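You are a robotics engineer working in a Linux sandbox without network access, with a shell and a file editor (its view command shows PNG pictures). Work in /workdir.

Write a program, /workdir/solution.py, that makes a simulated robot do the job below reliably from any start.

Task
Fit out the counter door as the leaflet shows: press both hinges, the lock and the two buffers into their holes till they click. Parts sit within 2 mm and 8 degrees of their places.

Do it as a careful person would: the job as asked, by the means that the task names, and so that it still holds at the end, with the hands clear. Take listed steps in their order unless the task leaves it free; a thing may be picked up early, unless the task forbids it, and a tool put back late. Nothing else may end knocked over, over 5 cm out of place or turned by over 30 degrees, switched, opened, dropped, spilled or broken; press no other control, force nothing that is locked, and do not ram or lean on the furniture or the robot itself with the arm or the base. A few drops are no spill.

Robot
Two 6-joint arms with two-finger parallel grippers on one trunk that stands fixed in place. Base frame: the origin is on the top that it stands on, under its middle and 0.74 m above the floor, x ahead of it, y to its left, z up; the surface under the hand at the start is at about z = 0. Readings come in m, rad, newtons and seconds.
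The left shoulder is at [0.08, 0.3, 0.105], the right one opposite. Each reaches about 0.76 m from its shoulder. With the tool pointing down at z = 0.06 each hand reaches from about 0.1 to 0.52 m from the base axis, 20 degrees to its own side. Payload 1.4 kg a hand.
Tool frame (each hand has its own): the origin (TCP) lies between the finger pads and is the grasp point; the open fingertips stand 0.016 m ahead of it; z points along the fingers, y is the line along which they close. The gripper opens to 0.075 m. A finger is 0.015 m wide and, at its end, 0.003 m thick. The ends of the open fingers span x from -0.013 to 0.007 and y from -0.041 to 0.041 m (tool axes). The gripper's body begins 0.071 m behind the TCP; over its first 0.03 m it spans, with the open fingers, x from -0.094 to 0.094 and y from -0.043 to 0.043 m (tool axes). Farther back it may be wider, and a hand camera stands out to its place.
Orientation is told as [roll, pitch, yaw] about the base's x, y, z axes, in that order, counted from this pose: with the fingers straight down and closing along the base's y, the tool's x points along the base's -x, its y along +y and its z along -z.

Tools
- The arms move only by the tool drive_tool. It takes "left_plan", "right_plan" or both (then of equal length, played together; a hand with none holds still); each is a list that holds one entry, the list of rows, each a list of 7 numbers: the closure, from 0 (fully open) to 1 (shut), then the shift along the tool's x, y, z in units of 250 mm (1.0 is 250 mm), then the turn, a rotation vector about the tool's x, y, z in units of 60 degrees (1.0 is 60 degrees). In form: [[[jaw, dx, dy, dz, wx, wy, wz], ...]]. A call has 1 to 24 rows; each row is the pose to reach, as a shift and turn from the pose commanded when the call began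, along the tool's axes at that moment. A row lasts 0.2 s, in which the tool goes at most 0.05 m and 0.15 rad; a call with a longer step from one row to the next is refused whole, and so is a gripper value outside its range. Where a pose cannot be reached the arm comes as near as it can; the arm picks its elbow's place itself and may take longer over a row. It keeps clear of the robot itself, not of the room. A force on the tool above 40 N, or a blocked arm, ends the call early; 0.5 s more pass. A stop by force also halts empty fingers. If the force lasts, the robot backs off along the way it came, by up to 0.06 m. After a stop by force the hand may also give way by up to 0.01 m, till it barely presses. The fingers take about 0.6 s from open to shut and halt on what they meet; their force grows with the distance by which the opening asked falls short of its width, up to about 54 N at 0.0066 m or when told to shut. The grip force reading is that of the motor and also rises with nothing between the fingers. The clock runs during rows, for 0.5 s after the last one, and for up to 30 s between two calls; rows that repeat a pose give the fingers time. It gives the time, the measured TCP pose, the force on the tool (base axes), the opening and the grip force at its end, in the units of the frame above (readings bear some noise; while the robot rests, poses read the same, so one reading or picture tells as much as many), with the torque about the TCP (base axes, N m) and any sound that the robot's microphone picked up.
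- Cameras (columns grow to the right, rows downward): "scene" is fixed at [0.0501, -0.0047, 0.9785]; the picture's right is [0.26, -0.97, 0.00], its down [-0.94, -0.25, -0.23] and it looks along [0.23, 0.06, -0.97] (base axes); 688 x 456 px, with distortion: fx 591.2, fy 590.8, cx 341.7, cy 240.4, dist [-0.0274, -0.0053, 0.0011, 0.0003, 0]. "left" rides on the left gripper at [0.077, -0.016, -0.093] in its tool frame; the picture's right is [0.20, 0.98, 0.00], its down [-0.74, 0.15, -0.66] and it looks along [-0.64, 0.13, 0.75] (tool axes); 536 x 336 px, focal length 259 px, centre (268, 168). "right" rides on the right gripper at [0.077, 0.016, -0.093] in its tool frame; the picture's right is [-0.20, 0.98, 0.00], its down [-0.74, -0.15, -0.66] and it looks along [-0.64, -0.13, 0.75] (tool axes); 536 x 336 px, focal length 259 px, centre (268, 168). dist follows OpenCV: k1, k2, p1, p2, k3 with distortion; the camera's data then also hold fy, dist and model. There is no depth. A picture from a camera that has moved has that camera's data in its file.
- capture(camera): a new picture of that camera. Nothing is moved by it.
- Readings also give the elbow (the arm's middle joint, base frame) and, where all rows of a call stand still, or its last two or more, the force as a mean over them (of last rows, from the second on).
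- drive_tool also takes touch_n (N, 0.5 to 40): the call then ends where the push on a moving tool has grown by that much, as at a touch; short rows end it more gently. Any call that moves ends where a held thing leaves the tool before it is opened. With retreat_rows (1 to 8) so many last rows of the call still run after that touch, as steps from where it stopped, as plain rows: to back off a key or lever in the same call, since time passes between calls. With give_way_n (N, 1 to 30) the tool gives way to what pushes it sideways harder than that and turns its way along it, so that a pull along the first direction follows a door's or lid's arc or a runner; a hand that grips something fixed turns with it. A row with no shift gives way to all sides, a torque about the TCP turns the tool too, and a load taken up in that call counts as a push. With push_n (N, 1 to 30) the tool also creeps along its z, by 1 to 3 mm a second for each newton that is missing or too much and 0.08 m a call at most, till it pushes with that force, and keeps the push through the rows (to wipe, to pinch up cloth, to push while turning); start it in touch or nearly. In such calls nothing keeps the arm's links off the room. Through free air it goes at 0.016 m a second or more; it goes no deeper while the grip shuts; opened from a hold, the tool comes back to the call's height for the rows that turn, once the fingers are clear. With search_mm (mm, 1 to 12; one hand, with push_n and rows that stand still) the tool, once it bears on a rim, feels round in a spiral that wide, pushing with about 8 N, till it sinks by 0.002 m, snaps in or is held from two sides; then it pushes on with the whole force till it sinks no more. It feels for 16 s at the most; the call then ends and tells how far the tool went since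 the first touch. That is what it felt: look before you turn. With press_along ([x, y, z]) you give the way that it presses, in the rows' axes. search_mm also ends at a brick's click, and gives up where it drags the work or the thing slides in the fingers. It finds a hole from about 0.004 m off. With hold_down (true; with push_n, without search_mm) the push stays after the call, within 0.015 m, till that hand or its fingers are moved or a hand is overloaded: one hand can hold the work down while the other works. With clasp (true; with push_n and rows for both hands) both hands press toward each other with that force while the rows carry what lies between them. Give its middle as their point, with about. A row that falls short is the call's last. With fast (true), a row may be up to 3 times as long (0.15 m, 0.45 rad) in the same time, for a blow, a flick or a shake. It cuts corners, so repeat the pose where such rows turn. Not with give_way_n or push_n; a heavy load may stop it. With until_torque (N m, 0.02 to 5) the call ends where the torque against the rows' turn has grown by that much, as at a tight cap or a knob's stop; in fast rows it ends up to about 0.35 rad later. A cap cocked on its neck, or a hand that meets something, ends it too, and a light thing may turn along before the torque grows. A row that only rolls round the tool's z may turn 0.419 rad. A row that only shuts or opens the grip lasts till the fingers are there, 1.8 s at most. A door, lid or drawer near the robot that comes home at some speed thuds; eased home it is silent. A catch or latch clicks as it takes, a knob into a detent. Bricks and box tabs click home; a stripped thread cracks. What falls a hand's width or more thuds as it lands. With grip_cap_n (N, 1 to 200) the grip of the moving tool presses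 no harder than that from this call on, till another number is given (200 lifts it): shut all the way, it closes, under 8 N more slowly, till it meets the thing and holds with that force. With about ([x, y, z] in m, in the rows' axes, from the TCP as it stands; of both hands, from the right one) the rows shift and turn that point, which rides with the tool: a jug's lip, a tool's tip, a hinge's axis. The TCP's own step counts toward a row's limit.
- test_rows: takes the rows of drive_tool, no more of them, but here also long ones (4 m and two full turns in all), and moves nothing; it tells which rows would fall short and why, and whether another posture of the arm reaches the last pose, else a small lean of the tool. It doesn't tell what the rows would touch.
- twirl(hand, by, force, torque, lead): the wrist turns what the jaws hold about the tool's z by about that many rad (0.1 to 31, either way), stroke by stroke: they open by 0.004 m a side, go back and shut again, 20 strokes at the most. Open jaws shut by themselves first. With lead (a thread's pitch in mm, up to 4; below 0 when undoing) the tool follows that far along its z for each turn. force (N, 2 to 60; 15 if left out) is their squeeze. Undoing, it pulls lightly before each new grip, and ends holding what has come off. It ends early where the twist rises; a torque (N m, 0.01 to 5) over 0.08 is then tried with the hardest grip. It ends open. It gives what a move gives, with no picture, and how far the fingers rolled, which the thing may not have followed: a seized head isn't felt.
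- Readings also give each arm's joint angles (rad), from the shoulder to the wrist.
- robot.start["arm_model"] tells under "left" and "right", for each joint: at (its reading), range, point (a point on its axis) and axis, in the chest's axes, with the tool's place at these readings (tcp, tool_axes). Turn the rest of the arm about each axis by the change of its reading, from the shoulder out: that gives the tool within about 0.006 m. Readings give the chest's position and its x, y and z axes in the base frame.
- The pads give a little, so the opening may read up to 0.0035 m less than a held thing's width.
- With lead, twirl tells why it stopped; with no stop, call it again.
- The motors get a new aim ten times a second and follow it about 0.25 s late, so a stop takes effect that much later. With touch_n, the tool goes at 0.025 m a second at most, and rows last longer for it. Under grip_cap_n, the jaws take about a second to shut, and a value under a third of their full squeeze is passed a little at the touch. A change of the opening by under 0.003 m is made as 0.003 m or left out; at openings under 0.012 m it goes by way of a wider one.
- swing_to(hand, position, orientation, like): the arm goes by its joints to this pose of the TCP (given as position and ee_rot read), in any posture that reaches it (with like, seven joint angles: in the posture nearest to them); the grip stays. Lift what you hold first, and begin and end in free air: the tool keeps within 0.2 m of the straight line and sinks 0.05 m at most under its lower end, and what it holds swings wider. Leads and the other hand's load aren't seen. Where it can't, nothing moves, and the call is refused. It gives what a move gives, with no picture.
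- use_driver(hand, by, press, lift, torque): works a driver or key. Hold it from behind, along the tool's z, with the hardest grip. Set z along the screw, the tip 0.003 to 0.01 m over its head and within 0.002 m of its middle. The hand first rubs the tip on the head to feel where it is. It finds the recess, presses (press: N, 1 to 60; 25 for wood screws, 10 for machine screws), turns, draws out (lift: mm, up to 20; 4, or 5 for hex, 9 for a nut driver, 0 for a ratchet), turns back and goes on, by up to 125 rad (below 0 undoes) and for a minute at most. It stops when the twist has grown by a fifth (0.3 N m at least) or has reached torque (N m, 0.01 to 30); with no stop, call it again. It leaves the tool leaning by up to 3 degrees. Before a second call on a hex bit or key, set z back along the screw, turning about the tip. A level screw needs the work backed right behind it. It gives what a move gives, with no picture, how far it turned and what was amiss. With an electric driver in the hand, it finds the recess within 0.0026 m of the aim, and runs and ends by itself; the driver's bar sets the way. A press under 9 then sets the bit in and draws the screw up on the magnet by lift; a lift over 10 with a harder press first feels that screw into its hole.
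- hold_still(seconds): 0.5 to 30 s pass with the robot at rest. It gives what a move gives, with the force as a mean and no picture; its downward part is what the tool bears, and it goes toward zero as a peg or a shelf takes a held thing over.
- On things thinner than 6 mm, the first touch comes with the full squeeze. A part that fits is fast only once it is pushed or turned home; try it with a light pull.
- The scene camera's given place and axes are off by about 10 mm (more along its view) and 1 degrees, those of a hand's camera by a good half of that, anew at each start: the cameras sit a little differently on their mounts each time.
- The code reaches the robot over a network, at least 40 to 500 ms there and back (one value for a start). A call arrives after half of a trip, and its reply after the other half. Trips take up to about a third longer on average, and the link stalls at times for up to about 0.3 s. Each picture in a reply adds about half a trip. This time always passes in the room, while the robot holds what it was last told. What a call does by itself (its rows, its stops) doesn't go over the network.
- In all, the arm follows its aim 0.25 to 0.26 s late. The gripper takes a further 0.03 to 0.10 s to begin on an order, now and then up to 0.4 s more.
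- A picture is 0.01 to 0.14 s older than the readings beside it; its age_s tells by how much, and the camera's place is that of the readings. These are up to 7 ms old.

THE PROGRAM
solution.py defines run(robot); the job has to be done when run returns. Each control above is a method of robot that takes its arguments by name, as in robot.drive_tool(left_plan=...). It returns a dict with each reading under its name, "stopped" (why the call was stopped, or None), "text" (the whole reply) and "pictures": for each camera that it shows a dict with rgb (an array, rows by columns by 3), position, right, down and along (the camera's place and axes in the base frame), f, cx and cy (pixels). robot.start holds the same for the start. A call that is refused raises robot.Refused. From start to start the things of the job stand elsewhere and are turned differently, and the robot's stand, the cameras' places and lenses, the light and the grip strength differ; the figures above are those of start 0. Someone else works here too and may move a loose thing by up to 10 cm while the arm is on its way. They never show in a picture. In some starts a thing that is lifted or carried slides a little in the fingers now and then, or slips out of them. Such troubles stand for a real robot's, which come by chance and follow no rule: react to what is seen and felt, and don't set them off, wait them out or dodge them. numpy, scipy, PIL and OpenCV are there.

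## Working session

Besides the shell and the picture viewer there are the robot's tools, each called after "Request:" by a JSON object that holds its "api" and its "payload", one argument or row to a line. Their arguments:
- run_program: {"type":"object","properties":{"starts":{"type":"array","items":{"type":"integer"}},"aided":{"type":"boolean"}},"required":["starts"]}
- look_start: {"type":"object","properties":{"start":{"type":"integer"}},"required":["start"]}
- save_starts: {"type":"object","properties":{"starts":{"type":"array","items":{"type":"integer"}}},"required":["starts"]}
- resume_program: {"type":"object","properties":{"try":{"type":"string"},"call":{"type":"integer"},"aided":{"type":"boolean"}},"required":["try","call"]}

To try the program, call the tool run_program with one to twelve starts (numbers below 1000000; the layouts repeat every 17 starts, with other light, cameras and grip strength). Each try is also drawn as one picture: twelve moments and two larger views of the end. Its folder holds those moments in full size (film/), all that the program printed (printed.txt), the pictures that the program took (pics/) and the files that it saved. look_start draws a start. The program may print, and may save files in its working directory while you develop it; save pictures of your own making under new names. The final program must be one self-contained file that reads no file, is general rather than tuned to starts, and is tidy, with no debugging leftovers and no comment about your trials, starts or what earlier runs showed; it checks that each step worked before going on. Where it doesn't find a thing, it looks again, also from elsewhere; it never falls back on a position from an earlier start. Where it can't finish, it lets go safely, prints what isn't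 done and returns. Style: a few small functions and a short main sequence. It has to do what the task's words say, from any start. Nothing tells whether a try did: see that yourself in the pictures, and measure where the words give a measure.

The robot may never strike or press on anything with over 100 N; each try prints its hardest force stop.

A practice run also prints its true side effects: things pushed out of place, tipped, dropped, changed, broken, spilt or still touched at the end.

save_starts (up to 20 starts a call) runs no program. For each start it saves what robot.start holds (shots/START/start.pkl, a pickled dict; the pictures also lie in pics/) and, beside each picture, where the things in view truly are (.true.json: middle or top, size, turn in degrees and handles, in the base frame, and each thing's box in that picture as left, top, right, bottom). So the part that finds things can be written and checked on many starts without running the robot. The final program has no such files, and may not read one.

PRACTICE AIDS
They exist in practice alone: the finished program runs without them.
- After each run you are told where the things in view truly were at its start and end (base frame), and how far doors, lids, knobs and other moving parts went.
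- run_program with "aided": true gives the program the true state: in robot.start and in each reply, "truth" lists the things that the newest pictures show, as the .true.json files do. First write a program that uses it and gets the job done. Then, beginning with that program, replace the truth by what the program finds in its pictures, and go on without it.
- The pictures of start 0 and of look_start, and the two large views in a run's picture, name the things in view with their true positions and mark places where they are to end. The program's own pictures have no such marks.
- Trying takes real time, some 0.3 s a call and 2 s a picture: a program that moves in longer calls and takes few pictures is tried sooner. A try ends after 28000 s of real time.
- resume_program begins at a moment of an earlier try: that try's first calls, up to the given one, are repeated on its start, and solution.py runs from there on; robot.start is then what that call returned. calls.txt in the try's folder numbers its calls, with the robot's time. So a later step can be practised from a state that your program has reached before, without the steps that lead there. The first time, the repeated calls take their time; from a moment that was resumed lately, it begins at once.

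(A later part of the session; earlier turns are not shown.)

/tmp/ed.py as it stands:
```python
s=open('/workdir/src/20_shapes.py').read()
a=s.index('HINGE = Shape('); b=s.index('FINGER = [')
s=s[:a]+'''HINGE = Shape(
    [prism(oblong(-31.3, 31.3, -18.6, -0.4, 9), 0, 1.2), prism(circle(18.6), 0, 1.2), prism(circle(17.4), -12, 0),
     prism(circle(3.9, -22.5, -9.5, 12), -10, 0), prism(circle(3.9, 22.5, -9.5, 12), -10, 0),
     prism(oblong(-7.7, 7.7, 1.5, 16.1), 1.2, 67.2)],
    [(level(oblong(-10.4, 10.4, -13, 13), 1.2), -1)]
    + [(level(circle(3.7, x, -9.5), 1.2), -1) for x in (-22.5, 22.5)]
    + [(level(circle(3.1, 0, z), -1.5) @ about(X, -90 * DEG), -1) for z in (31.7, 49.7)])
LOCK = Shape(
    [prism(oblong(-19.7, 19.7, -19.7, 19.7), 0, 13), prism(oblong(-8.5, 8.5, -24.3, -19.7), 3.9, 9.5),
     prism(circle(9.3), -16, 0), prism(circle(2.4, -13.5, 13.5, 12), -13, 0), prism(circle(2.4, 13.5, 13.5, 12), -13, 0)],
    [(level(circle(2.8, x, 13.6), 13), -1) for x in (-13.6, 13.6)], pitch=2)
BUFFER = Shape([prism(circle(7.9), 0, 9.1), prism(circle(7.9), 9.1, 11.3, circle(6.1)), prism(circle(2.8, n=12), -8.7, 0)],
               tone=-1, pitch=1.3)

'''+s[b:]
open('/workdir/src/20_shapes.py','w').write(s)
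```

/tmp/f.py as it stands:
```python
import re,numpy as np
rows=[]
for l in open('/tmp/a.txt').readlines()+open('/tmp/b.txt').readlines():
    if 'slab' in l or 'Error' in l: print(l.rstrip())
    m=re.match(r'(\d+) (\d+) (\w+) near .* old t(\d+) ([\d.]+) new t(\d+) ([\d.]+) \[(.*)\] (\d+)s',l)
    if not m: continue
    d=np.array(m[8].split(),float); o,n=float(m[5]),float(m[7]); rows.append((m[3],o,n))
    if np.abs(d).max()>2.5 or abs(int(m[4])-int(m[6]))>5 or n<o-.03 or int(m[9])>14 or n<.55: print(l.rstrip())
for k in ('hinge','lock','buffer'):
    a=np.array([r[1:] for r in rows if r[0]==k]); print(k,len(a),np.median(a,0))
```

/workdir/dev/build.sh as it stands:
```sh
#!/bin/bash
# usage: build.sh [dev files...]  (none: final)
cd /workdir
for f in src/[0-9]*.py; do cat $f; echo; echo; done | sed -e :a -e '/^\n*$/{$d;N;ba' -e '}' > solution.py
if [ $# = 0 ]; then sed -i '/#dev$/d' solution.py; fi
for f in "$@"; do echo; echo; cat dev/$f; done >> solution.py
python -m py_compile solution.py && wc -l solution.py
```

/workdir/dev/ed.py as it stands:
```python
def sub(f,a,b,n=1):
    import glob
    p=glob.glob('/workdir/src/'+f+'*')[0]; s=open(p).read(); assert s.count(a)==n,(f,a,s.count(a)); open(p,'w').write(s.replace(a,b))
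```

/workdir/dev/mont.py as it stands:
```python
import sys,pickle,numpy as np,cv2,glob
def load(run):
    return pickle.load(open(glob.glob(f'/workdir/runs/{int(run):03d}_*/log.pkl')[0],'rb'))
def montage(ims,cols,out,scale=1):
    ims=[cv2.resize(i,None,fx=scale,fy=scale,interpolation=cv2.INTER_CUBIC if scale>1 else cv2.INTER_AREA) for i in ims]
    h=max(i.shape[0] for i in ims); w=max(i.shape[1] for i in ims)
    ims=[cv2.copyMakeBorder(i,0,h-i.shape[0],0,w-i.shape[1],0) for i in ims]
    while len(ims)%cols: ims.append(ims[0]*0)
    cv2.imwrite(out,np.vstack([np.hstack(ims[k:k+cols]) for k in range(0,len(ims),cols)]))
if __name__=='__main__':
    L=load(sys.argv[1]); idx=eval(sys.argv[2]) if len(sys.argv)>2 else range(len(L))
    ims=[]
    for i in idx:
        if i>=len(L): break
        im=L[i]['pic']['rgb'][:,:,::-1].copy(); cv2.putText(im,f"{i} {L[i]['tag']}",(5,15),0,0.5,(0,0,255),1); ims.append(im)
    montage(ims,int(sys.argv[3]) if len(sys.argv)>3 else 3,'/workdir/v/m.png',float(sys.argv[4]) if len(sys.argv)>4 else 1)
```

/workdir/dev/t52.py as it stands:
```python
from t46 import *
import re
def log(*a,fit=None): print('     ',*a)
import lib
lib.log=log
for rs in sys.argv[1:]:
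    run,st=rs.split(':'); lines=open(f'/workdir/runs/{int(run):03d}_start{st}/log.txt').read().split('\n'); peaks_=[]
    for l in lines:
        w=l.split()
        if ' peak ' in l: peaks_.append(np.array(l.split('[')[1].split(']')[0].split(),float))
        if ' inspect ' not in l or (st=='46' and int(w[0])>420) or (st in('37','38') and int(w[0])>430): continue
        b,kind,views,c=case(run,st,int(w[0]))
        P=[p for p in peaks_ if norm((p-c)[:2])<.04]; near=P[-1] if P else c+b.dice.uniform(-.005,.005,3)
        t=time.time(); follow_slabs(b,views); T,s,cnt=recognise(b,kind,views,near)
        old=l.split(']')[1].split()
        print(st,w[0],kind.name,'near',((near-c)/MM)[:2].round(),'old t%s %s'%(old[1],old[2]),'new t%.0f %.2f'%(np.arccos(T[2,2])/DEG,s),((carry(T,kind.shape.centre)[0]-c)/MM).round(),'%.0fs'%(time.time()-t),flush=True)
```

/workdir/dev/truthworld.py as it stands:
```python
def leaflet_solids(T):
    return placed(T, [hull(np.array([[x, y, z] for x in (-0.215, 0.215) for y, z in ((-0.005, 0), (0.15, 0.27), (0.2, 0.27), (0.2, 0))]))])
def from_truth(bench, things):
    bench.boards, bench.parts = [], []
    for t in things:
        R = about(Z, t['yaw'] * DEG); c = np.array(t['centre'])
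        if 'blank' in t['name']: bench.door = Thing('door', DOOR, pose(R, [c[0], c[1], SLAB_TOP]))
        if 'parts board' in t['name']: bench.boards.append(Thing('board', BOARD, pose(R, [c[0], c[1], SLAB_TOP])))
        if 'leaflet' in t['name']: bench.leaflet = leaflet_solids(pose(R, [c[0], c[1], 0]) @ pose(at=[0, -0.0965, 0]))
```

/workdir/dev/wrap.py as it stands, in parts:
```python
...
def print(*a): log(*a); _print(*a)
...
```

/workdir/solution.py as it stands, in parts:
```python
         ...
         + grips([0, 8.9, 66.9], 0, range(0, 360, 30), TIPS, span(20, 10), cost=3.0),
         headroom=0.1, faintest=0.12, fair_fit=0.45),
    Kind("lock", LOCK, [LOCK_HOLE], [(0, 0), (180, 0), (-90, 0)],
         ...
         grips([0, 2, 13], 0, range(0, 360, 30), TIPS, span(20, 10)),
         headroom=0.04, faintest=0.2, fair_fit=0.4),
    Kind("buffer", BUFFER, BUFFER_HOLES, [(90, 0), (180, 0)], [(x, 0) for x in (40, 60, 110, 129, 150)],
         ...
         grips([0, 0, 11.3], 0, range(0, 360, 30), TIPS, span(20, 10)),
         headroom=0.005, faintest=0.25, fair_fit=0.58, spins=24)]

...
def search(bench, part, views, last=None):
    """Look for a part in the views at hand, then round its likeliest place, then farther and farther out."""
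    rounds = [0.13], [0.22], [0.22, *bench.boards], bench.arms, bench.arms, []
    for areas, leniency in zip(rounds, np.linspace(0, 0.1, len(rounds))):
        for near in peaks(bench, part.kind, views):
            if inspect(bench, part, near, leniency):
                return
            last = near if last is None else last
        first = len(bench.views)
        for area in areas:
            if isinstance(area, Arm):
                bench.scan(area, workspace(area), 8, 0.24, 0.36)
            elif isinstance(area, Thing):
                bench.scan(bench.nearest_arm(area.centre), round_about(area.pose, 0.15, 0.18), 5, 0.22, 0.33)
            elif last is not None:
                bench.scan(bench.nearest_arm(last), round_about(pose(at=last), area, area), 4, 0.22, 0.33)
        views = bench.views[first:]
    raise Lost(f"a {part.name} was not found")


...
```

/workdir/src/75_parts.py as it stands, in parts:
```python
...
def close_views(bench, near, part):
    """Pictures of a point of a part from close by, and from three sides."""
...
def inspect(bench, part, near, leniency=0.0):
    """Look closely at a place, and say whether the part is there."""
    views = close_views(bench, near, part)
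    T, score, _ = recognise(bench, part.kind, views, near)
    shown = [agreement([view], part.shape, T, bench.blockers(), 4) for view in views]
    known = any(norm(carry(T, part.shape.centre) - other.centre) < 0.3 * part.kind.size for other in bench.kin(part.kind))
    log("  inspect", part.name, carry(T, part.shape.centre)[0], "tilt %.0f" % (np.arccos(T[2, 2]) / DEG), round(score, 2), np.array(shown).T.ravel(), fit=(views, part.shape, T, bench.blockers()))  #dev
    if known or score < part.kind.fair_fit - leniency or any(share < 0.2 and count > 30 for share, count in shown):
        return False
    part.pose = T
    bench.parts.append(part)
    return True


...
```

```bash
cd /workdir/dev; cat ed.py; python - <<'E'
from ed import *
sub('75','''    views = close_views(bench, near, part)
    T, score, _ = recognise''','''    views = close_views(bench, near, part)
    if not views:
        return False
    T, score, _ = recognise''')
E
cat t46.py | head -40; grep -n "149 " ../runs/022_start46/log.txt | head; sed -n 1,40p ../runs/022_start46/log.txt
```

```text
def sub(f,a,b,n=1):
    import glob
    p=glob.glob('/workdir/src/'+f+'*')[0]; s=open(p).read(); assert s.count(a)==n,(f,a,s.count(a)); open(p,'w').write(s.replace(a,b))
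from lib import *
def case(run,st,call):
    b=load_bench(run,st,call,True); L=b.L
    N=[N for N in L['notes'] if N['call']==call and 'inspect' in N['text']][0]
    ns=[m[0] for m in N['marks']]; allb=load_bench(run,st,10**6,True)
    V={v.n:v for v in allb.views}; views=[V[n] if n in V else view_at(b,n) for n in ns]
    kind=[k for k in KINDS if k.name in N['text']][0]
    c=np.array(N['text'].split('[')[1].split(']')[0].split(),float)
    b.parts=[p for p in b.parts if not(p.kind is kind and not p.home and norm(p.centre-c)<.12)]
    return b,kind,views,c
def turned(T,shape,turns):
    c=carry(T,shape.centre)[0]
    return pose(at=c)@pose(turns)@pose(at=-c)@T
def sweep2(views, shape, poses, shifts, blockers=(), spread=1, keep=3):
    found = []
    for T in poses:
        total = np.zeros(len(shifts))
        for view in views:
            edges = view.edges(shape, T, blockers)
            total += view.likeness(edges, T, shifts, spread) - CH[spread] * edges.length.sum()
        found.append((total.max(), pose(at=shifts[total.argmax()]) @ T))
    return sorted(found, key=lambda f: -f[0])[:keep]
CH={1:.3,2:.3,3:.3,4:.3,5:.3}
def generic(b,kind,views,near,N=1500,s1=4,K=30):
    shape=kind.shape; rng=b.dice; bl=b.blockers()
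    T=pose(Rotation.random(N,random_state=rng).as_matrix()); T[:,:3,3]=near*[1,1,0]-T[:,:3,:3]@shape.centre
    T=raised(T,-carry(T,shape.corners)[...,2].min(1))
    reach=.005+.2*kind.size
    t=time.time()
    F=sweep2(views,shape,T,lattice(span(reach,3.5*MM),span(reach,3.5*MM),np.array([0,6,12,18])*MM),(),s1,K)
    t1=time.time()-t
    for sd,sp,keep in ((9,3,K//2),(5,2,K//5),(2.5,1,3)):
        F=sorted([sweep2(views,shape,turned(T,shape,Rotation.from_rotvec(np.r_[[[0,0,0]],rng.normal(0,sd*DEG,(25,3))]).as_matrix()),lattice(*[span(2*sp*.7*MM,sp*.7*MM)]*3),bl,sp,1)[0] for _,T in F],key=lambda f:-f[0])[:keep]
    fits=[refine(views,shape,T,spread_of(4,4),bl) for _,T in F]
    sc=np.array([agreement(views,shape,T,bl,2.) for T in fits]); k=((sc[:,0]-CHANCE)*sc[:,1]).argmax()
    return sc[k],fits[k],t1,time.time()-t
if __name__=='__main__':
    ims=[]
    for call in map(int,sys.argv[1:]):
        b,kind,views,c=case(22,46,call); truth=np.array([.580,.236,.026]); near=truth+b.dice.uniform(-.01,.01,3)
8:149 t436   inspect hinge [0.628 0.212 0.039] tilt 0 0.0 []
110 t250   peak hinge [ 0.216 -0.196  0.01 ] 0.3
110 t250   peak hinge [0.64  0.272 0.01 ] 0.29
122 t292   inspect hinge [ 0.215 -0.189  0.018] tilt 93 0.43 [  0.4   0.5   0.4 193.1 145.6 186.9]
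135 t348   inspect hinge [0.631 0.275 0.01 ] tilt 107 0.48 [  0.4   0.5   0.5 179.  177.4 191. ]
135 t348   peak hinge [ 0.216 -0.196  0.01 ] 0.3
135 t348   peak hinge [0.66  0.244 0.01 ] 0.17
147 t405   inspect hinge [ 0.215 -0.189  0.018] tilt 92 0.43 [  0.4   0.4   0.4 181.9 195.5 198.8]
149 t436   inspect hinge [0.628 0.212 0.039] tilt 0 0.0 []
163 t462   peak hinge [ 0.216 -0.192  0.01 ] 0.32
163 t462   peak hinge [ 0.236 -0.052  0.01 ] 0.13
172 t478   inspect hinge [ 0.215 -0.189  0.018] tilt 90 0.43 [  0.4   0.4   0.4 184.8 160.2 198.2]
172 t478   peak lock [ 0.136 -0.072  0.028] 0.64
181 t521   inspect lock [ 0.135 -0.073  0.017] tilt 0 0.56 [  0.5   0.5   0.5 136.8 132.8 159.5]
181 t521   peak buffer [0.556 0.34  0.01 ] 0.61
181 t521   peak buffer [ 0.052 -0.076  0.01 ] 0.56
181 t521   peak buffer [0.3   0.168 0.028] 0.48
181 t521   peak buffer [ 0.228 -0.18   0.01 ] 0.47
193 t566   inspect buffer [0.557 0.342 0.008] tilt 179 0.79 [ 0.7  0.7  0.7 50.3 32.5 64.1]
193 t566   peak buffer [ 0.052 -0.076  0.01 ] 0.56
193 t566   peak buffer [0.3   0.168 0.028] 0.48
193 t566   peak buffer [ 0.228 -0.18   0.01 ] 0.47
193 t566   peak buffer [0.616 0.284 0.01 ] 0.47
205 t600   inspect buffer [ 0.056 -0.074  0.011] tilt 179 0.67 [ 0.5  0.7  0.5 54.9 55.2 25.6]
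205 t600 plan hinge
205 t600 pick hinge left cost 15.1 tilts -45 45 0.032
213 t628   see part 0.55 [-1.6 -0.5 -3.9]
217 t648   there [ 0.2 -0.8  0.3 -3.4 -1.9 -0. ] [-0.7, 1.3, -0.4]
221 t653   in hand 0 [0.402 0.184 0.501] [-0.  -0.  -0.  -1.1  0.3 -0.9] 0.0173
221 t653   lay [0.32  0.33  0.013] tilt 0
225 t662   in hand 0 [0.6   0.576 0.652] [-0.1 -0.   0.  -1.   0.1 -0.9] 0.0173
238 t688   inspect hinge [0.318 0.326 0.039] tilt 0 0.64 [  0.6   0.6   0.6 212.6 207.4 175.1]
238 t688 plan hinge
238 t688 pick hinge left cost 2.5 tilts -15 -15 0.032
242 t709   see part 0.57 [ 0.121 -0.208 -0.008]
244 t719   there [-0.116 -0.314 -0.039 -0.664  0.197 -0.811] [-0.1, -0.2, -0.2]
248 t724   in hand 0 [0.525 0.462 0.564] [ 0.073 -0.012 -0.012  0.06  -0.497  0.077] 0.0143
251 t731   in hand 0 [0.481 0.383 0.516] [ 0.057 -0.007 -0.011  0.104 -0.387  0.105] 0.0143
251 t731   door 0.77 87 [-0.292 -0.492 -0.46 ]
251 t731   fit [-0.2 -0.1  0.4  0.2 -3.5 30. ]
256 t758   gauge [-0.536  0.213  0.72 ] 5 [0.0, 0.6, 1.6]
```

```bash
cd /workdir/dev; sed -i 's/        t=time.time(); follow_slabs/        if not views: continue\n        t=time.time(); follow_slabs/' t52.py; head -20 lib.py; (timeout 560 python t52.py 22:46 22:44 22:47 22:48 22:50 > /tmp/a.txt 2>&1 & timeout 560 python t52.py 20:34 20:35 20:36 20:37 20:38 > /tmp/b.txt 2>&1; wait); python /tmp/f.py
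```

```text
import glob,pickle,json,time,sys
for _f in sorted(glob.glob('/workdir/src/[0-9]*.py')):
    exec(compile(open(_f).read(),_f,'exec'))
from mont import load,montage
np.set_printoptions(precision=2,suppress=True,linewidth=200)
def draw(view,items,scale=3,centre=None,half=70,gamma=0.7):
    im=(255*(view.rgb[:,:,::-1]/255.)**gamma).astype('u1')
    o=np.zeros(2)
    if centre is not None:
        c=view.project(np.array(centre,float).reshape(1,3))[0].round().astype(int); o=c-half
        im=cv2.warpAffine(im,np.array([[1,0,-o[0]],[0,1,-o[1]]],float),(2*half,2*half))
    im=cv2.resize(im,None,fx=scale,fy=scale,interpolation=cv2.INTER_CUBIC)
    for k,(shape,T,bl) in enumerate(items):
        for p in view.edges(shape,T,bl).pixel:
            cv2.circle(im,tuple((((p-o+.5)*scale-.5)*16).astype(int)),12,[(0,255,0),(0,0,255),(255,0,0),(255,0,255),(255,255,0)][k%5],-1,16,4)
    return im
def text(im,s): cv2.putText(im,s,(3,14),0,.5,(0,0,0),3); cv2.putText(im,s,(3,14),0,.5,(0,255,255),1); return im
exec(open('/workdir/dev/truthworld.py').read())
class Fake:
    class Refused(Exception): pass
46 122 hinge near [ 1. -7.] old t93 0.43 new t94 0.48 [ 1.  1. -2.] 101s
46 135 hinge near [ 9. -3.] old t107 0.48 new t106 0.57 [ 1. -1. -0.] 20s
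46 147 hinge near [ 1. -7.] old t92 0.43 new t94 0.46 [ 1.  1. -1.] 96s
46 172 hinge near [ 1. -3.] old t90 0.43 new t94 0.46 [ 1.  1. -1.] 111s
        slab board 0.21 214 0.73 [-0.   -0.   -2.92 -4.27  1.29 -0.  ]
46 312 hinge near [0. 5.] old t0 0.25 new t23 0.21 [20. 28. 15.] 100s
34 160 buffer near [ 0. -2.] old t110 0.3 new t90 0.28 [-1. -8. -1.] 13s
34 172 buffer near [ 2. -3.] old t150 0.42 new t179 0.35 [ 4. -6. -2.] 7s
34 182 buffer near [  1. -13.] old t90 0.13 new t90 0.11 [-1. -2. -0.] 13s
34 192 buffer near [-10. -12.] old t150 0.23 new t90 0.19 [ 1. -2. -4.] 13s
34 414 buffer near [0. 1.] old t150 0.62 new t90 0.84 [-0. -3. -4.] 4s
34 445 buffer near [0. 5.] old t90 0.01 new t90 0.01 [12. -1. -0.] 1s
35 152 buffer near [ 2. -5.] old t89 0.62 new t91 0.70 [ 1. -7. -1.] 3s
35 288 lock near [0. 5.] old t27 0.25 new t120 0.31 [-13.  19.   9.] 69s
35 310 lock near [4. 1.] old t52 0.57 new t52 0.69 [ 2. -2.  1.] 69s
36 119 hinge near [-3. -7.] old t0 0.56 new t0 0.65 [ 0. -1. -3.] 13s
36 434 buffer near [2. 3.] old t0 0.17 new t89 0.15 [  5.   6. -11.] 14s
36 447 buffer near [-33.  13.] old t90 0.23 new t89 0.20 [-21.  22.  18.] 15s
36 457 buffer near [  7. -11.] old t60 0.21 new t90 0.20 [ 5.  1. -0.] 15s
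37 157 buffer near [1. 5.] old t179 0.48 new t178 0.54 [-0.  0.  0.] 11s
37 168 buffer near [ 5. -2.] old t40 0.55 new t89 0.22 [ 3. -3. 17.] 10s
37 181 buffer near [2. 8.] old t60 0.21 new t146 0.25 [ 4. 12. 13.] 11s
38 126 hinge near [-6. -7.] old t0 0.79 new t0 0.84 [ 1.  0. -2.] 15s
38 139 lock near [-1.  3.] old t0 0.48 new t0 0.53 [ 1.  0. -0.] 5s
38 173 buffer near [-15. -15.] old t90 0.02 new t90 0.01 [-17. -21.  -0.] 1s
hinge 16 [0.635 0.66 ]
lock 10 [0.575 0.69 ]
buffer 35 [0.62 0.78]
```

```bash
cd /workdir/dev; python - <<'E'
from ed import *
sub('70','faintest=0.12, fair_fit=0.45','faintest=0.12, fair_fit=0.42')
sub('70','faintest=0.2, fair_fit=0.4)','faintest=0.2, fair_fit=0.42)')
sub('70','fair_fit=0.58','fair_fit=0.52')
sub('75','np.linspace(0, 0.1, len(rounds))','np.linspace(0, 0.08, len(rounds))')
E
grep -n "if not views" -A1 ../src/75*; grep -n fair_fit ../src/*; ./build.sh wrap.py; cp ../solution.py sol023.py; rm -rf src_023; cp -r ../src src_023; python -c "print([(s,s%17) for s in range(51,110)])"
```

```text
102:    if not views:
103-        return False
../src/70_plan.py:23:    def __init__(self, name, shape, holes, rests, holds, presses, headroom, faintest, fair_fit, spins=1):
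../src/70_plan.py:31:        self.headroom, self.faintest, self.fair_fit = headroom, faintest, fair_fit
../src/70_plan.py:47:         headroom=0.1, faintest=0.12, fair_fit=0.42),
../src/70_plan.py:52:         headroom=0.04, faintest=0.2, fair_fit=0.42),
../src/70_plan.py:61:         headroom=0.005, faintest=0.25, fair_fit=0.52, spins=24)]
../src/75_parts.py:62:        if not 0.1 < best.score < kind.fair_fit + 0.1:
../src/75_parts.py:108:    if known or score < part.kind.fair_fit - leniency or any(share < 0.2 and count > 30 for share, count in shown):
1888 solution.py
[(51, 0), (52, 1), (53, 2), (54, 3), (55, 4), (56, 5), (57, 6), (58, 7), (59, 8), (60, 9), (61, 10), (62, 11), (63, 12), (64, 13), (65, 14), (66, 15), (67, 16), (68, 0), (69, 1), (70, 2), (71, 3), (72, 4), (73, 5), (74, 6), (75, 7), (76, 8), (77, 9), (78, 10), (79, 11), (80, 12), (81, 13), (82, 14), (83, 15), (84, 16), (85, 0), (86, 1), (87, 2), (88, 3), (89, 4), (90, 5), (91, 6), (92, 7), (93, 8), (94, 9), (95, 10), (96, 11), (97, 12), (98, 13), (99, 14), (100, 15), (101, 16), (102, 0), (103, 1), (104, 2), (105, 3), (106, 4), (107, 5), (108, 6), (109, 7)]
```

Request:
{"api": "run_program", "payload": {
  "starts": [80,66,60,71,62,64,56,58]
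}}

```text
start 80: the program ran to its end; ended at 1871 s after 650 calls; force stops 0; side effects: none; picture: runs/023_start80/film.png
truly, at the start (base frame, m): counter door blank middle [0.265, 0.105, 0.009], turned 146.0 degrees; concealed hinge middle [0.637, 0.271, 0.01], turned -168.0 degrees; concealed hinge middle [0.218, -0.192, 0.018], turned -163.0 degrees; brass cupboard lock middle [0.138, -0.076, 0.016], turned -51.0 degrees; door buffer middle [0.562, 0.34, 0.01], turned -19.0 degrees; door buffer middle [0.058, -0.078, 0.01], turned 49.0 degrees; hinge parts board middle [0.52, 0.279, 0.009], turned -135.0 degrees; counter door leaflet middle [0.521, -0.09, 0.133], turned -134.0 degrees; lock parts board middle [0.151, -0.128, 0.009], turned -141.0 degrees
truly, at the end (base frame, m): counter door blank middle [0.265, 0.106, 0.009], turned 146.0 degrees; concealed hinge middle [0.299, -0.013, 0.046], turned 146.0 degrees; concealed hinge middle [0.142, 0.094, 0.046], turned 146.0 degrees; brass cupboard lock middle [0.307, 0.169, 0.016], turned 146.0 degrees; door buffer middle [0.425, 0.096, 0.019], turned -56.0 degrees; door buffer middle [0.196, 0.251, 0.019], turned 102.0 degrees
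Trying again: the fingers did not get round the hinge
cpu 405 s, pictures 127

start 66: the program ran to its end; ended at 1611 s after 536 calls; force stops 0; side effects: none; picture: runs/023_start66/film.png
truly, at the start (base frame, m): counter door blank middle [0.265, -0.098, 0.009], turned 15.0 degrees; concealed hinge middle [0.379, 0.19, 0.046], turned 30.0 degrees; concealed hinge middle [0.41, -0.375, 0.018], turned -127.0 degrees; brass cupboard lock middle [0.219, -0.336, 0.015], turned 151.0 degrees; door buffer middle [0.214, 0.17, 0.008], turned 34.0 degrees; lock parts board middle [0.319, -0.364, 0.009], turned -92.0 degrees; hinge parts board middle [0.345, 0.17, 0.009], turned -60.0 degrees; counter door leaflet middle [0.585, -0.095, 0.133], turned -90.0 degrees
truly, at the end (base frame, m): counter door blank middle [0.265, -0.098, 0.009], turned 15.0 degrees; concealed hinge middle [0.336, 0.002, 0.046], turned 15.0 degrees; concealed hinge middle [0.152, -0.047, 0.046], turned 15.0 degrees; brass cupboard lock middle [0.284, -0.172, 0.016], turned 15.0 degrees; door buffer middle [0.152, -0.213, 0.019], turned -31.0 degrees; door buffer middle [0.419, -0.142, 0.019], turned -174.0 degrees; lock parts board middle [0.319, -0.364, 0.009], turned -92.0 degrees
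Trying again: the buffer is not where it was
cpu 233 s, pictures 105

start 60: the program ran to its end; ended at 1308 s after 462 calls; force stops 0; side effects: none; picture: runs/023_start60/film.png
truly, at the start (base frame, m): counter door blank middle [0.317, -0.044, 0.009], turned 85.0 degrees; concealed hinge middle [0.381, 0.216, 0.046], turned 4.0 degrees; concealed hinge middle [0.379, -0.303, 0.046], turned -173.0 degrees; brass cupboard lock middle [0.288, -0.291, 0.016], turned 7.0 degrees; door buffer middle [0.322, 0.338, 0.008], turned -116.0 degrees; door buffer middle [0.424, -0.387, 0.011], turned 57.0 degrees; lock parts board middle [0.339, -0.308, 0.009], turned -83.0 degrees; hinge parts board middle [0.341, 0.212, 0.009], turned -86.0 degrees; counter door leaflet middle [0.578, -0.012, 0.133], turned -89.0 degrees
truly, at the end (base frame, m): counter door blank middle [0.316, -0.044, 0.009], turned 85.0 degrees; concealed hinge middle [0.247, 0.058, 0.046], turned 84.0 degrees; brass cupboard lock middle [0.392, -0.051, 0.016], turned 85.0 degrees; door buffer middle [0.411, 0.085, 0.019], turned -130.0 degrees; lock parts board middle [0.339, -0.308, 0.009], turned -83.0 degrees
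cpu 154 s, pictures 92

start 71: the program ran to its end; ended at 1936 s after 657 calls; force stops 0; side effects: none; picture: runs/023_start71/film.png
truly, at the start (base frame, m): counter door blank middle [0.254, 0.014, 0.009], turned -24.0 degrees; concealed hinge middle [0.377, 0.253, 0.046], turned 2.0 degrees; concealed hinge middle [0.36, -0.255, 0.046], turned -180.0 degrees; brass cupboard lock middle [0.272, -0.232, 0.016], turned 0.0 degrees; door buffer middle [0.326, -0.333, 0.008], turned -106.0 degrees; hinge parts board middle [0.337, 0.251, 0.009], turned -88.0 degrees; lock parts board middle [0.32, -0.255, 0.009], turned -90.0 degrees; counter door leaflet middle [0.575, -0.049, 0.133], turned -90.0 degrees
truly, at the end (base frame, m): counter door blank middle [0.254, 0.013, 0.009], turned -24.0 degrees; concealed hinge middle [0.2, 0.124, 0.046], turned -24.0 degrees; concealed hinge middle [0.373, 0.046, 0.046], turned -24.0 degrees; brass cupboard lock middle [0.222, -0.056, 0.016], turned -24.0 degrees; door buffer middle [0.094, -0.005, 0.019], turned -112.0 degrees; lock parts board middle [0.319, -0.255, 0.009], turned -90.0 degrees
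Trying again: the fingers missed the buffer
cpu 257 s, pictures 141

start 62: the program ran to its end; ended at 1398 s after 532 calls; force stops 0; side effects: none; picture: runs/023_start62/film.png
truly, at the start (base frame, m): counter door blank middle [0.253, 0.047, 0.009], turned -86.0 degrees; concealed hinge middle [0.216, 0.286, 0.04], turned -128.0 degrees; concealed hinge middle [0.361, -0.204, 0.046], turned -180.0 degrees; brass cupboard lock middle [0.273, -0.181, 0.016], turned 0.0 degrees; door buffer middle [0.213, 0.365, 0.008], turned 68.0 degrees; door buffer middle [0.408, -0.28, 0.008], turned 125.0 degrees; hinge parts board middle [0.326, 0.314, 0.009], turned -94.0 degrees; lock parts board middle [0.321, -0.204, 0.009], turned -90.0 degrees; counter door leaflet middle [0.574, 0.045, 0.133], turned -88.0 degrees
truly, at the end (base frame, m): counter door blank middle [0.254, 0.047, 0.009], turned -86.0 degrees; concealed hinge middle [0.326, 0.147, 0.046], turned -86.0 degrees; concealed hinge middle [0.338, -0.043, 0.046], turned -86.0 degrees; brass cupboard lock middle [0.178, 0.042, 0.016], turned -87.0 degrees; door buffer middle [0.163, 0.18, 0.019], turned 65.0 degrees; door buffer middle [0.181, -0.096, 0.019], turned 133.0 degrees; hinge parts board middle [0.326, 0.314, 0.009], turned -94.0 degrees
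REFUSED swing_to it found no way there; nothing moved
REFUSED swing_to it found no way there; nothing moved
REFUSED swing_to it found no way there; nothing moved
Taking a new grip: a pose was out of reach
Trying again: there is no good place for the buffer
REFUSED swing_to it found no way there; nothing moved
cpu 157 s, pictures 109

start 64: the program ran to its end; ended at 1296 s after 478 calls; force stops 0; side effects: none; picture: runs/023_start64/film.png
truly, at the start (base frame, m): counter door blank middle [0.253, 0.053, 0.009], turned -169.0 degrees; concealed hinge middle [0.36, 0.315, 0.046], turned 0.0 degrees; concealed hinge middle [0.367, -0.243, 0.046], turned 170.0 degrees; brass cupboard lock middle [0.284, -0.206, 0.016], turned -10.0 degrees; door buffer middle [0.217, 0.359, 0.008], turned 105.0 degrees; door buffer middle [0.272, -0.262, 0.019], turned -100.0 degrees; hinge parts board middle [0.32, 0.315, 0.009], turned -90.0 degrees; lock parts board middle [0.328, -0.236, 0.009], turned -100.0 degrees; counter door leaflet middle [0.569, 0.035, 0.133], turned -90.0 degrees
truly, at the end (base frame, m): counter door blank middle [0.252, 0.053, 0.009], turned -169.0 degrees; concealed hinge middle [0.361, -0.007, 0.046], turned -169.0 degrees; concealed hinge middle [0.174, -0.042, 0.046], turned -169.0 degrees; brass cupboard lock middle [0.238, 0.128, 0.016], turned -169.0 degrees; door buffer middle [0.373, 0.159, 0.019], turned 43.0 degrees; door buffer middle [0.102, 0.107, 0.019], turned -29.0 degrees; hinge parts board middle [0.331, 0.305, 0.009], turned -87.0 degrees
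cpu 147 s, pictures 98

start 56: the program ran to its end; ended at 1381 s after 514 calls; force stops 0; side effects: none; picture: runs/023_start56/film.png
truly, at the start (base frame, m): counter door blank middle [0.255, -0.045, 0.009], turned -172.0 degrees; concealed hinge middle [0.397, 0.209, 0.046], turned 12.0 degrees; concealed hinge middle [0.362, -0.296, 0.046], turned -179.0 degrees; brass cupboard lock middle [0.223, -0.239, 0.016], turned 97.0 degrees; door buffer middle [0.23, 0.3, 0.008], turned -73.0 degrees; door buffer middle [0.187, -0.308, 0.008], turned 1.0 degrees; lock parts board middle [0.322, -0.296, 0.009], turned -89.0 degrees; hinge parts board middle [0.358, 0.2, 0.009], turned -78.0 degrees; counter door leaflet middle [0.581, -0.04, 0.133], turned -88.0 degrees
truly, at the end (base frame, m): counter door blank middle [0.255, -0.045, 0.009], turned -172.0 degrees; concealed hinge middle [0.172, -0.136, 0.046], turned -172.0 degrees; concealed hinge middle [0.36, -0.111, 0.046], turned -172.0 degrees; brass cupboard lock middle [0.245, 0.03, 0.016], turned -172.0 degrees; door buffer middle [0.108, 0.017, 0.019], turned 53.0 degrees; door buffer middle [0.381, 0.054, 0.019], turned 157.0 degrees
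cpu 151 s, pictures 99

start 58: the program ran to its end; ended at 1384 s after 446 calls; force stops 0; side effects: none; picture: runs/023_start58/film.png
truly, at the start (base frame, m): counter door blank middle [0.252, -0.05, 0.009], turned 89.0 degrees; concealed hinge middle [0.358, 0.219, 0.046], turned -11.0 degrees; concealed hinge middle [0.36, -0.305, 0.046], turned -180.0 degrees; brass cupboard lock middle [0.272, -0.282, 0.016], turned 0.0 degrees; door buffer middle [0.233, 0.338, 0.008], turned 1.0 degrees; door buffer middle [0.27, -0.34, 0.019], turned -90.0 degrees; lock parts board middle [0.32, -0.305, 0.009], turned -90.0 degrees; hinge parts board middle [0.319, 0.226, 0.009], turned -101.0 degrees; counter door leaflet middle [0.57, -0.048, 0.133], turned -93.0 degrees
truly, at the end (base frame, m): counter door blank middle [0.252, -0.05, 0.009], turned 89.0 degrees; concealed hinge middle [0.175, 0.046, 0.046], turned 89.0 degrees; concealed hinge middle [0.172, -0.144, 0.046], turned 89.0 degrees; brass cupboard lock middle [0.328, -0.051, 0.016], turned 89.0 degrees; door buffer middle [0.336, 0.086, 0.019], turned 85.0 degrees; door buffer middle [0.331, -0.19, 0.019], turned 137.0 degrees
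cpu 126 s, pictures 89
```

View /workdir/runs/023_start60/film.png

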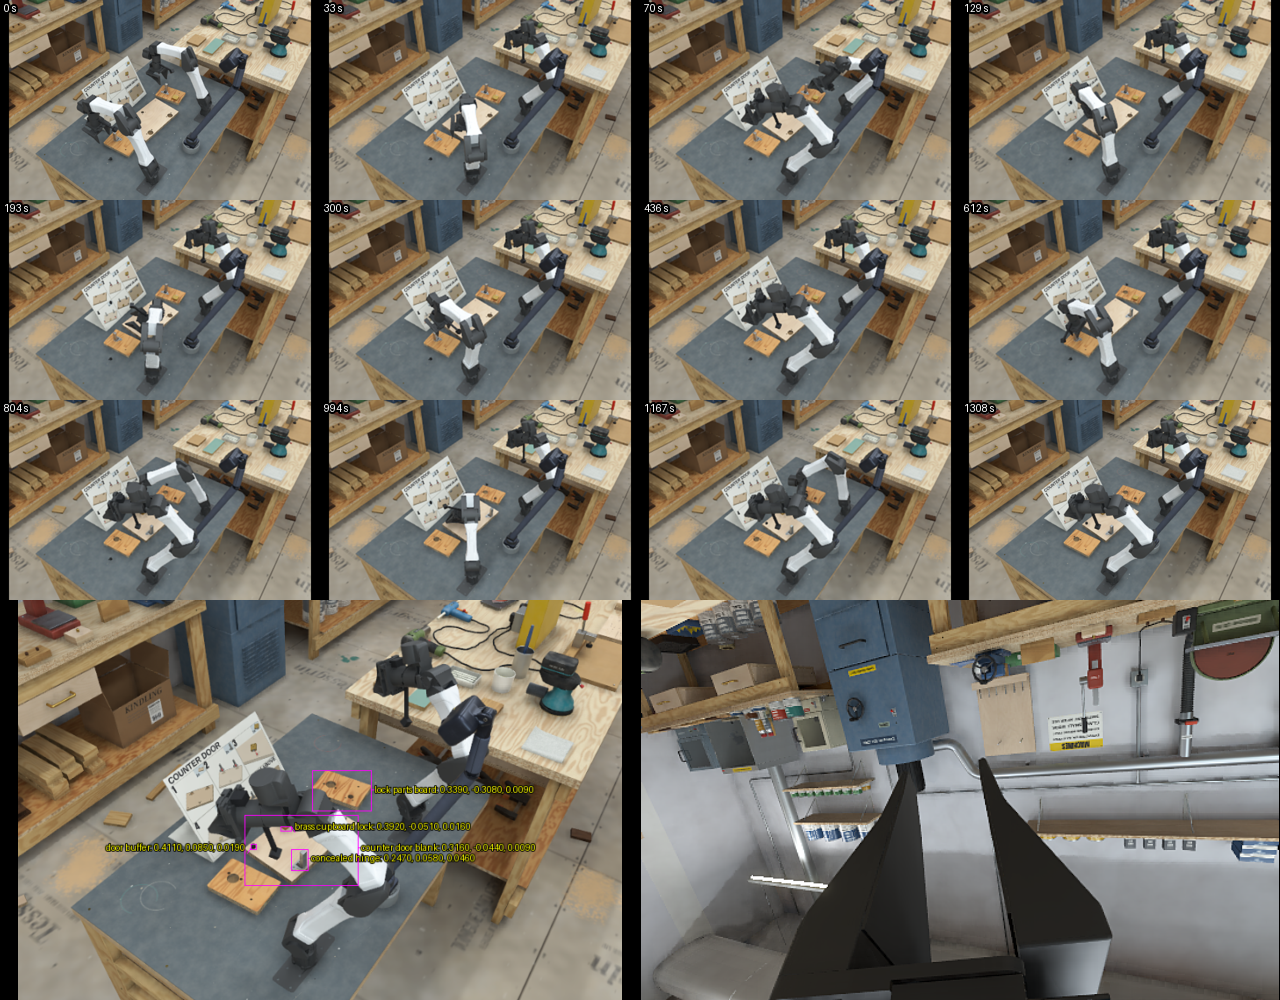

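```bash
cd /workdir/runs; ls 023_start60 023_start60/film; for s in 60 71; do echo == $s; grep -E "home\?|snap|pop|thud|Trying|Taking|Look|slab" 023_start$s/log.txt; done; echo == 62; tail -n 75 023_start62/log.txt | cut -c1-200
```

```text
023_start60:
bench161.pkl
bench204.pkl
bench247.pkl
bench288.pkl
bench320.pkl
bench381.pkl
bench407.pkl
calls.txt
film
film.png
log.pkl
log.txt
pics
printed.txt
solution.py

023_start60/film:
00_0s.png
01_33s.png
02_70s.png
03_129s.png
04_193s.png
05_300s.png
06_436s.png
07_612s.png
08_804s.png
09_994s.png
10_1167s.png
11_1308s.png
== 60
191 t558     !  snap
192 t559   firm [ 0.6 -0.4  0.2 -0.6  2.8  0.5] F[0.9, 0.5, 13.6] heard: snap
204 t583   home? (np.float64(0.509838641066054), np.float32(543.2804))
235 t690     !  snap
236 t691   firm [-0.6  1.   0.1 -0.7 -1.6  0.2] F[-0.6, -1.0, 20.6] heard: snap
247 t710   home? (np.float64(0.5629118260351632), np.float32(548.2297))
275 t804     !  snap
277 t805   firm [ 0.5  0.4  0.3 -1.2  1.3 -0.7] F[2.0, 3.1, 4.9] heard: snap
288 t828   home? (np.float64(0.5405213307661954), np.float32(459.58032))
369 t1072     !  snap
370 t1072   press left 0.0 tilt -20 [ 0.1 -0.7 -0.1 -1.5 -0.7 -0.6] F[-2.2, 1.2, 12.8] heard: snap
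381 t1094   home? (np.float64(0.7405636410479661), np.float32(186.60011))
445 t1272     !  snap
446 t1273   press right 0.0 tilt -20 [-0.3 -0.2 -0.3  1.6  1.8  1. ] F[-0.8, 0.0, 20.1] heard: snap
457 t1293   home? (np.float64(0.8033455674114227), np.float32(187.06436))
== 71
324 t920     !  snap
325 t921   firm [-0.3 -0.4  0.5  0.1  1.   0.3] F[-0.9, -0.3, 18.6] heard: snap
337 t954   home? (np.float64(0.5377232851782082), np.float32(519.1735))
394 t1172     !  snap
395 t1174   firm [-0.4  0.1 -0.  -1.1 -1.4  0.5] F[-1.5, -2.6, 11.6] heard: snap
410 t1212   home? (np.float64(0.6150790621136574), np.float32(516.69543))
440 t1315     !  snap
441 t1316   firm [ 0.1  0.2  0.1 -0.3  1.1 -1.7] F[1.3, 0.9, 19.1] heard: snap
453 t1342   home? (np.float64(0.6953289606972534), np.float32(446.23813))
519 t1566     !  snap
520 t1567   press right 0.0 tilt -20 [-0.5 -1.4  0.3 -1.7  1.4 -0.3] F[-0.3, -0.4, 14.1] heard: snap
531 t1589   home? (np.float64(0.8817642291853773), np.float32(174.41666))
539 t1614 Trying again: the fingers missed the buffer
642 t1903     !  snap
643 t1904   press right 0.0 tilt 20 [-1.1  0.4  0.4 -0.1  1.4 -0.7] F[0.4, 0.7, 19.3] heard: snap
653 t1923   home? (np.float64(0.8962511934052474), np.float32(182.28128))
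== 62
341 t907   inspect buffer [ 0.184 -0.099  0.028] tilt 180 0.13 [ 0.1  0.1  0.1 64.6 63.9 59.4]
354 t937   peak buffer [ 0.14  -0.092  0.01 ] 0.61
354 t937   peak buffer [ 0.268 -0.172  0.028] 0.48
354 t937   peak buffer [ 0.024 -0.052  0.01 ] 0.31
364 t956    stage 0.87 [136.9 -92.7   8.1] tilt 90
364 t956   inspect buffer [ 0.137 -0.093  0.008] tilt 90 0.87 [ 0.8  0.8  0.8 52.2 57.4 51.9]
364 t956 plan buffer
364 t956 pick buffer left cost 18.8 tilts -30 60 0.030
371 t979   see part 0.76 [-0.5  2.2 -0.8]
373 t987   there [-0.092  0.11   0.066  0.48  -0.264 -0.531] [0.0, 1.2, -1.4]
377 t993   in hand 0 [0.645 0.087 0.523] [ 0.003  0.001  0.001 -0.006 -0.104 -0.001] 0.014
377 t993   lay [0.247 0.118 0.027] tilt 90
381 t1003   in hand 0 [0.656 0.064 0.518] [ 0.003  0.001  0.001  0.016 -0.091  0.018] 0.014
394 t1029    stage 0.85 [245.7 113.6  25.8] tilt 90
394 t1029   inspect buffer [0.246 0.114 0.026] tilt 90 0.85 [ 0.8  0.8  0.7 57.2 53.6 55.8]
394 t1029 plan buffer
394 t1029 pick buffer right cost 10.8 tilts -55 35 0.030
402 t1050   see part 0.76 [-0.4  0.2 -1. ]
406 t1069   there [-0.1 -0.1 -0.1  0.3 -0.3 -1.7] [0.4, -1.0, 0.1]
410 t1074   in hand 0 [0.762 0.317 0.756] [ 0.  -0.   0.  -1.  -0.2 -0.9] 0.014
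414 t1082   in hand 0 [0.759 0.073 0.766] [ 0.  -0.   0.  -1.1 -0.2 -0.9] 0.014
414 t1082   door 0.79 34 [ 0.6 -1.1  0. ]
414 t1082   fit [ 0.4  0.3  0.1 -0.2 -1.9 26.6]
417 t1098   gauge [0.016 0.045 0.304] 5 [0.6, -0.1, 1.6]
419 t1100   in hand 0 [0.714 0.338 0.679] [ 0.005 -0.002  0.    -0.005 -0.171 -0.011] 0.0148
419 t1100   door 0.77 30 [ 0.9 -0.5  0. ]
419 t1100   fit [ -0.5   0.8   0.1  -0.  -11.   13.6]
423 t1121   hop [-0.3  0.5 -6.1] [0.9, -0.1, -0.2]
424 t1126    bear 8 [ 0.   1.   0.6 -0.7  4.2 -0.2] [-0.5, -1.2, 5.3] [ 184.1 -101.6   32.3]
424 t1126    sunk [ 0.5 -0.3 -7.5]
432 t1141   see part 0.84 [ 0.731 -0.306 -0.039]
432 t1141   door 0.88 108 [ 1.2  0.2 -0.2]
434 t1149   touch [ 0.3 -0.6 -0.1 -1.6 -0.7 -0.6]
435 t1154    bear 8 [-0.2  1.   1.2 -0.2  0.1 -0.2] [0.1, -0.5, 5.5] [179.  -97.7  44.4]
436 t1160     !  snap
436 t1160    bear 15 [-0.2  2.3  1.9  0.4  0.2 -0.3] [-0.7, -1.1, 13.5] [178.5 -96.9  43.1]
437 t1160   press right 0.0 tilt -10 [ 0.3 -1.1 -0.  -1.6 -0.1  0.6] F[-0.7, -1.1, 13.5] heard: snap
447 t1181   home? (np.float64(0.87592750224044), np.float32(191.6246))
447 t1181 plan buffer
447 t1181 pick buffer left cost 19.4 tilts 30 -60 0.030
453 t1194   see part 0.78 [0.079 0.114 0.003]
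455 t1203   there [ 0.001 -0.244  0.153  0.275  0.695 -0.422] [-1.0, -1.2, 0.7]
459 t1208   in hand 0 [0.644 0.634 0.579] [ 0.002 -0.001 -0.001  0.22  -0.065  0.186] 0.0142
459 t1208   lay [0.247 0.118 0.027] tilt 90
463 t1219   in hand 0 [0.621 0.638 0.597] [ 0.001 -0.003 -0.001  0.203 -0.033  0.172] 0.0142
476 t1242    stage 0.86 [246.8 118.2  25.7] tilt 90
476 t1242   inspect buffer [0.247 0.118 0.026] tilt 90 0.86 [ 0.8  0.7  0.8 53.1 61.1 52.9]
476 t1242 plan buffer
476 t1242 pick buffer left cost 10.6 tilts -55 35 0.030
480 t1250   see part 0.71 [-0.5 -0.8  1. ]
483 t1263   there [ 0.   0.1 -0.5  0.2 -1.1  0.1] [0.2, -0.7, -0.6]
487 t1268   in hand 0 [0.705 0.275 0.756] [ 0.002 -0.005 -0.001  0.026 -0.144  0.028] 0.0142
490 t1275   in hand 1 [0.667 0.768 0.78 ] [-0.  -0.  -0.  -2.   0.   2.9] 0.0142
490 t1275   door 0.76 28 [ 0.211  0.433 -0.114]
490 t1275   fit [ 0.7 -0.4 -0.4 -0.3  1.3 22.7]
494 t1297   gauge [ 0.1 -0.4  2.5] 9 [0.2, 1.2, 4.3]
496 t1298   in hand 0 [0.79  0.466 0.787] [-0.003 -0.004  0.    -0.144  0.104 -0.123] 0.015
496 t1298   door 0.67 22 [ 0.235 -0.129  0.011]
496 t1298   fit [ -1.    0.6   0.7  -0.4 -12.   12.6]
498 t1309   hop [ 1.1 -1.6 -0.2] [0.4, 1.1, 3.5]
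501 t1312   in hand 0 [0.804 0.672 0.805] [-0.002 -0.004 -0.    -0.165  0.061 -0.139] 0.015
501 t1312   door 0.69 20 [0.37  0.455 0.001]
501 t1312   fit [-0.7 -0.1  0.8  0.7 -1.1 13.4]
505 t1334   hop [ 0.5 -0.9 -2.4] [-0.6, -0.9, 0.2]
506 t1339    bear 8 [ 0.2 -0.1  0.1 -2.8 -3.1  0.3] [0.6, -0.6, 4.0] [162.4 184.2  34.2]
506 t1339    sunk [-0.4 -0.9 -5.8]
513 t1351   see part 0.74 [ 0.04  -0.406 -0.736]
513 t1351   door 0.81 61 [ 0.419 -0.143  0.479]
515 t1358   touch [ 0.7 -0.1 -0.1  1.1 -1.6  0.4]
516 t1363    bear 8 [-0.1  0.5  1.2  0.2 -0.7  0.1] [0.6, -0.6, 8.2] [156.  175.9  44.3]
517 t1369     !  snap
517 t1369    bear 15 [ 0.   1.5  2.4  0.3 -0.8  0.1] [-0.1, -0.5, 12.2] [156.1 176.9  43.7]
518 t1370   press left 0.0 tilt -10 [ 0.8 -0.3 -0.4  0.1 -1.2  1.4] F[-0.1, -0.5, 12.2] heard: snap
528 t1387   home? (np.float64(0.8485933552052527), np.float32(192.95789))
532 t1398 cpu 157 s, pictures 109
```

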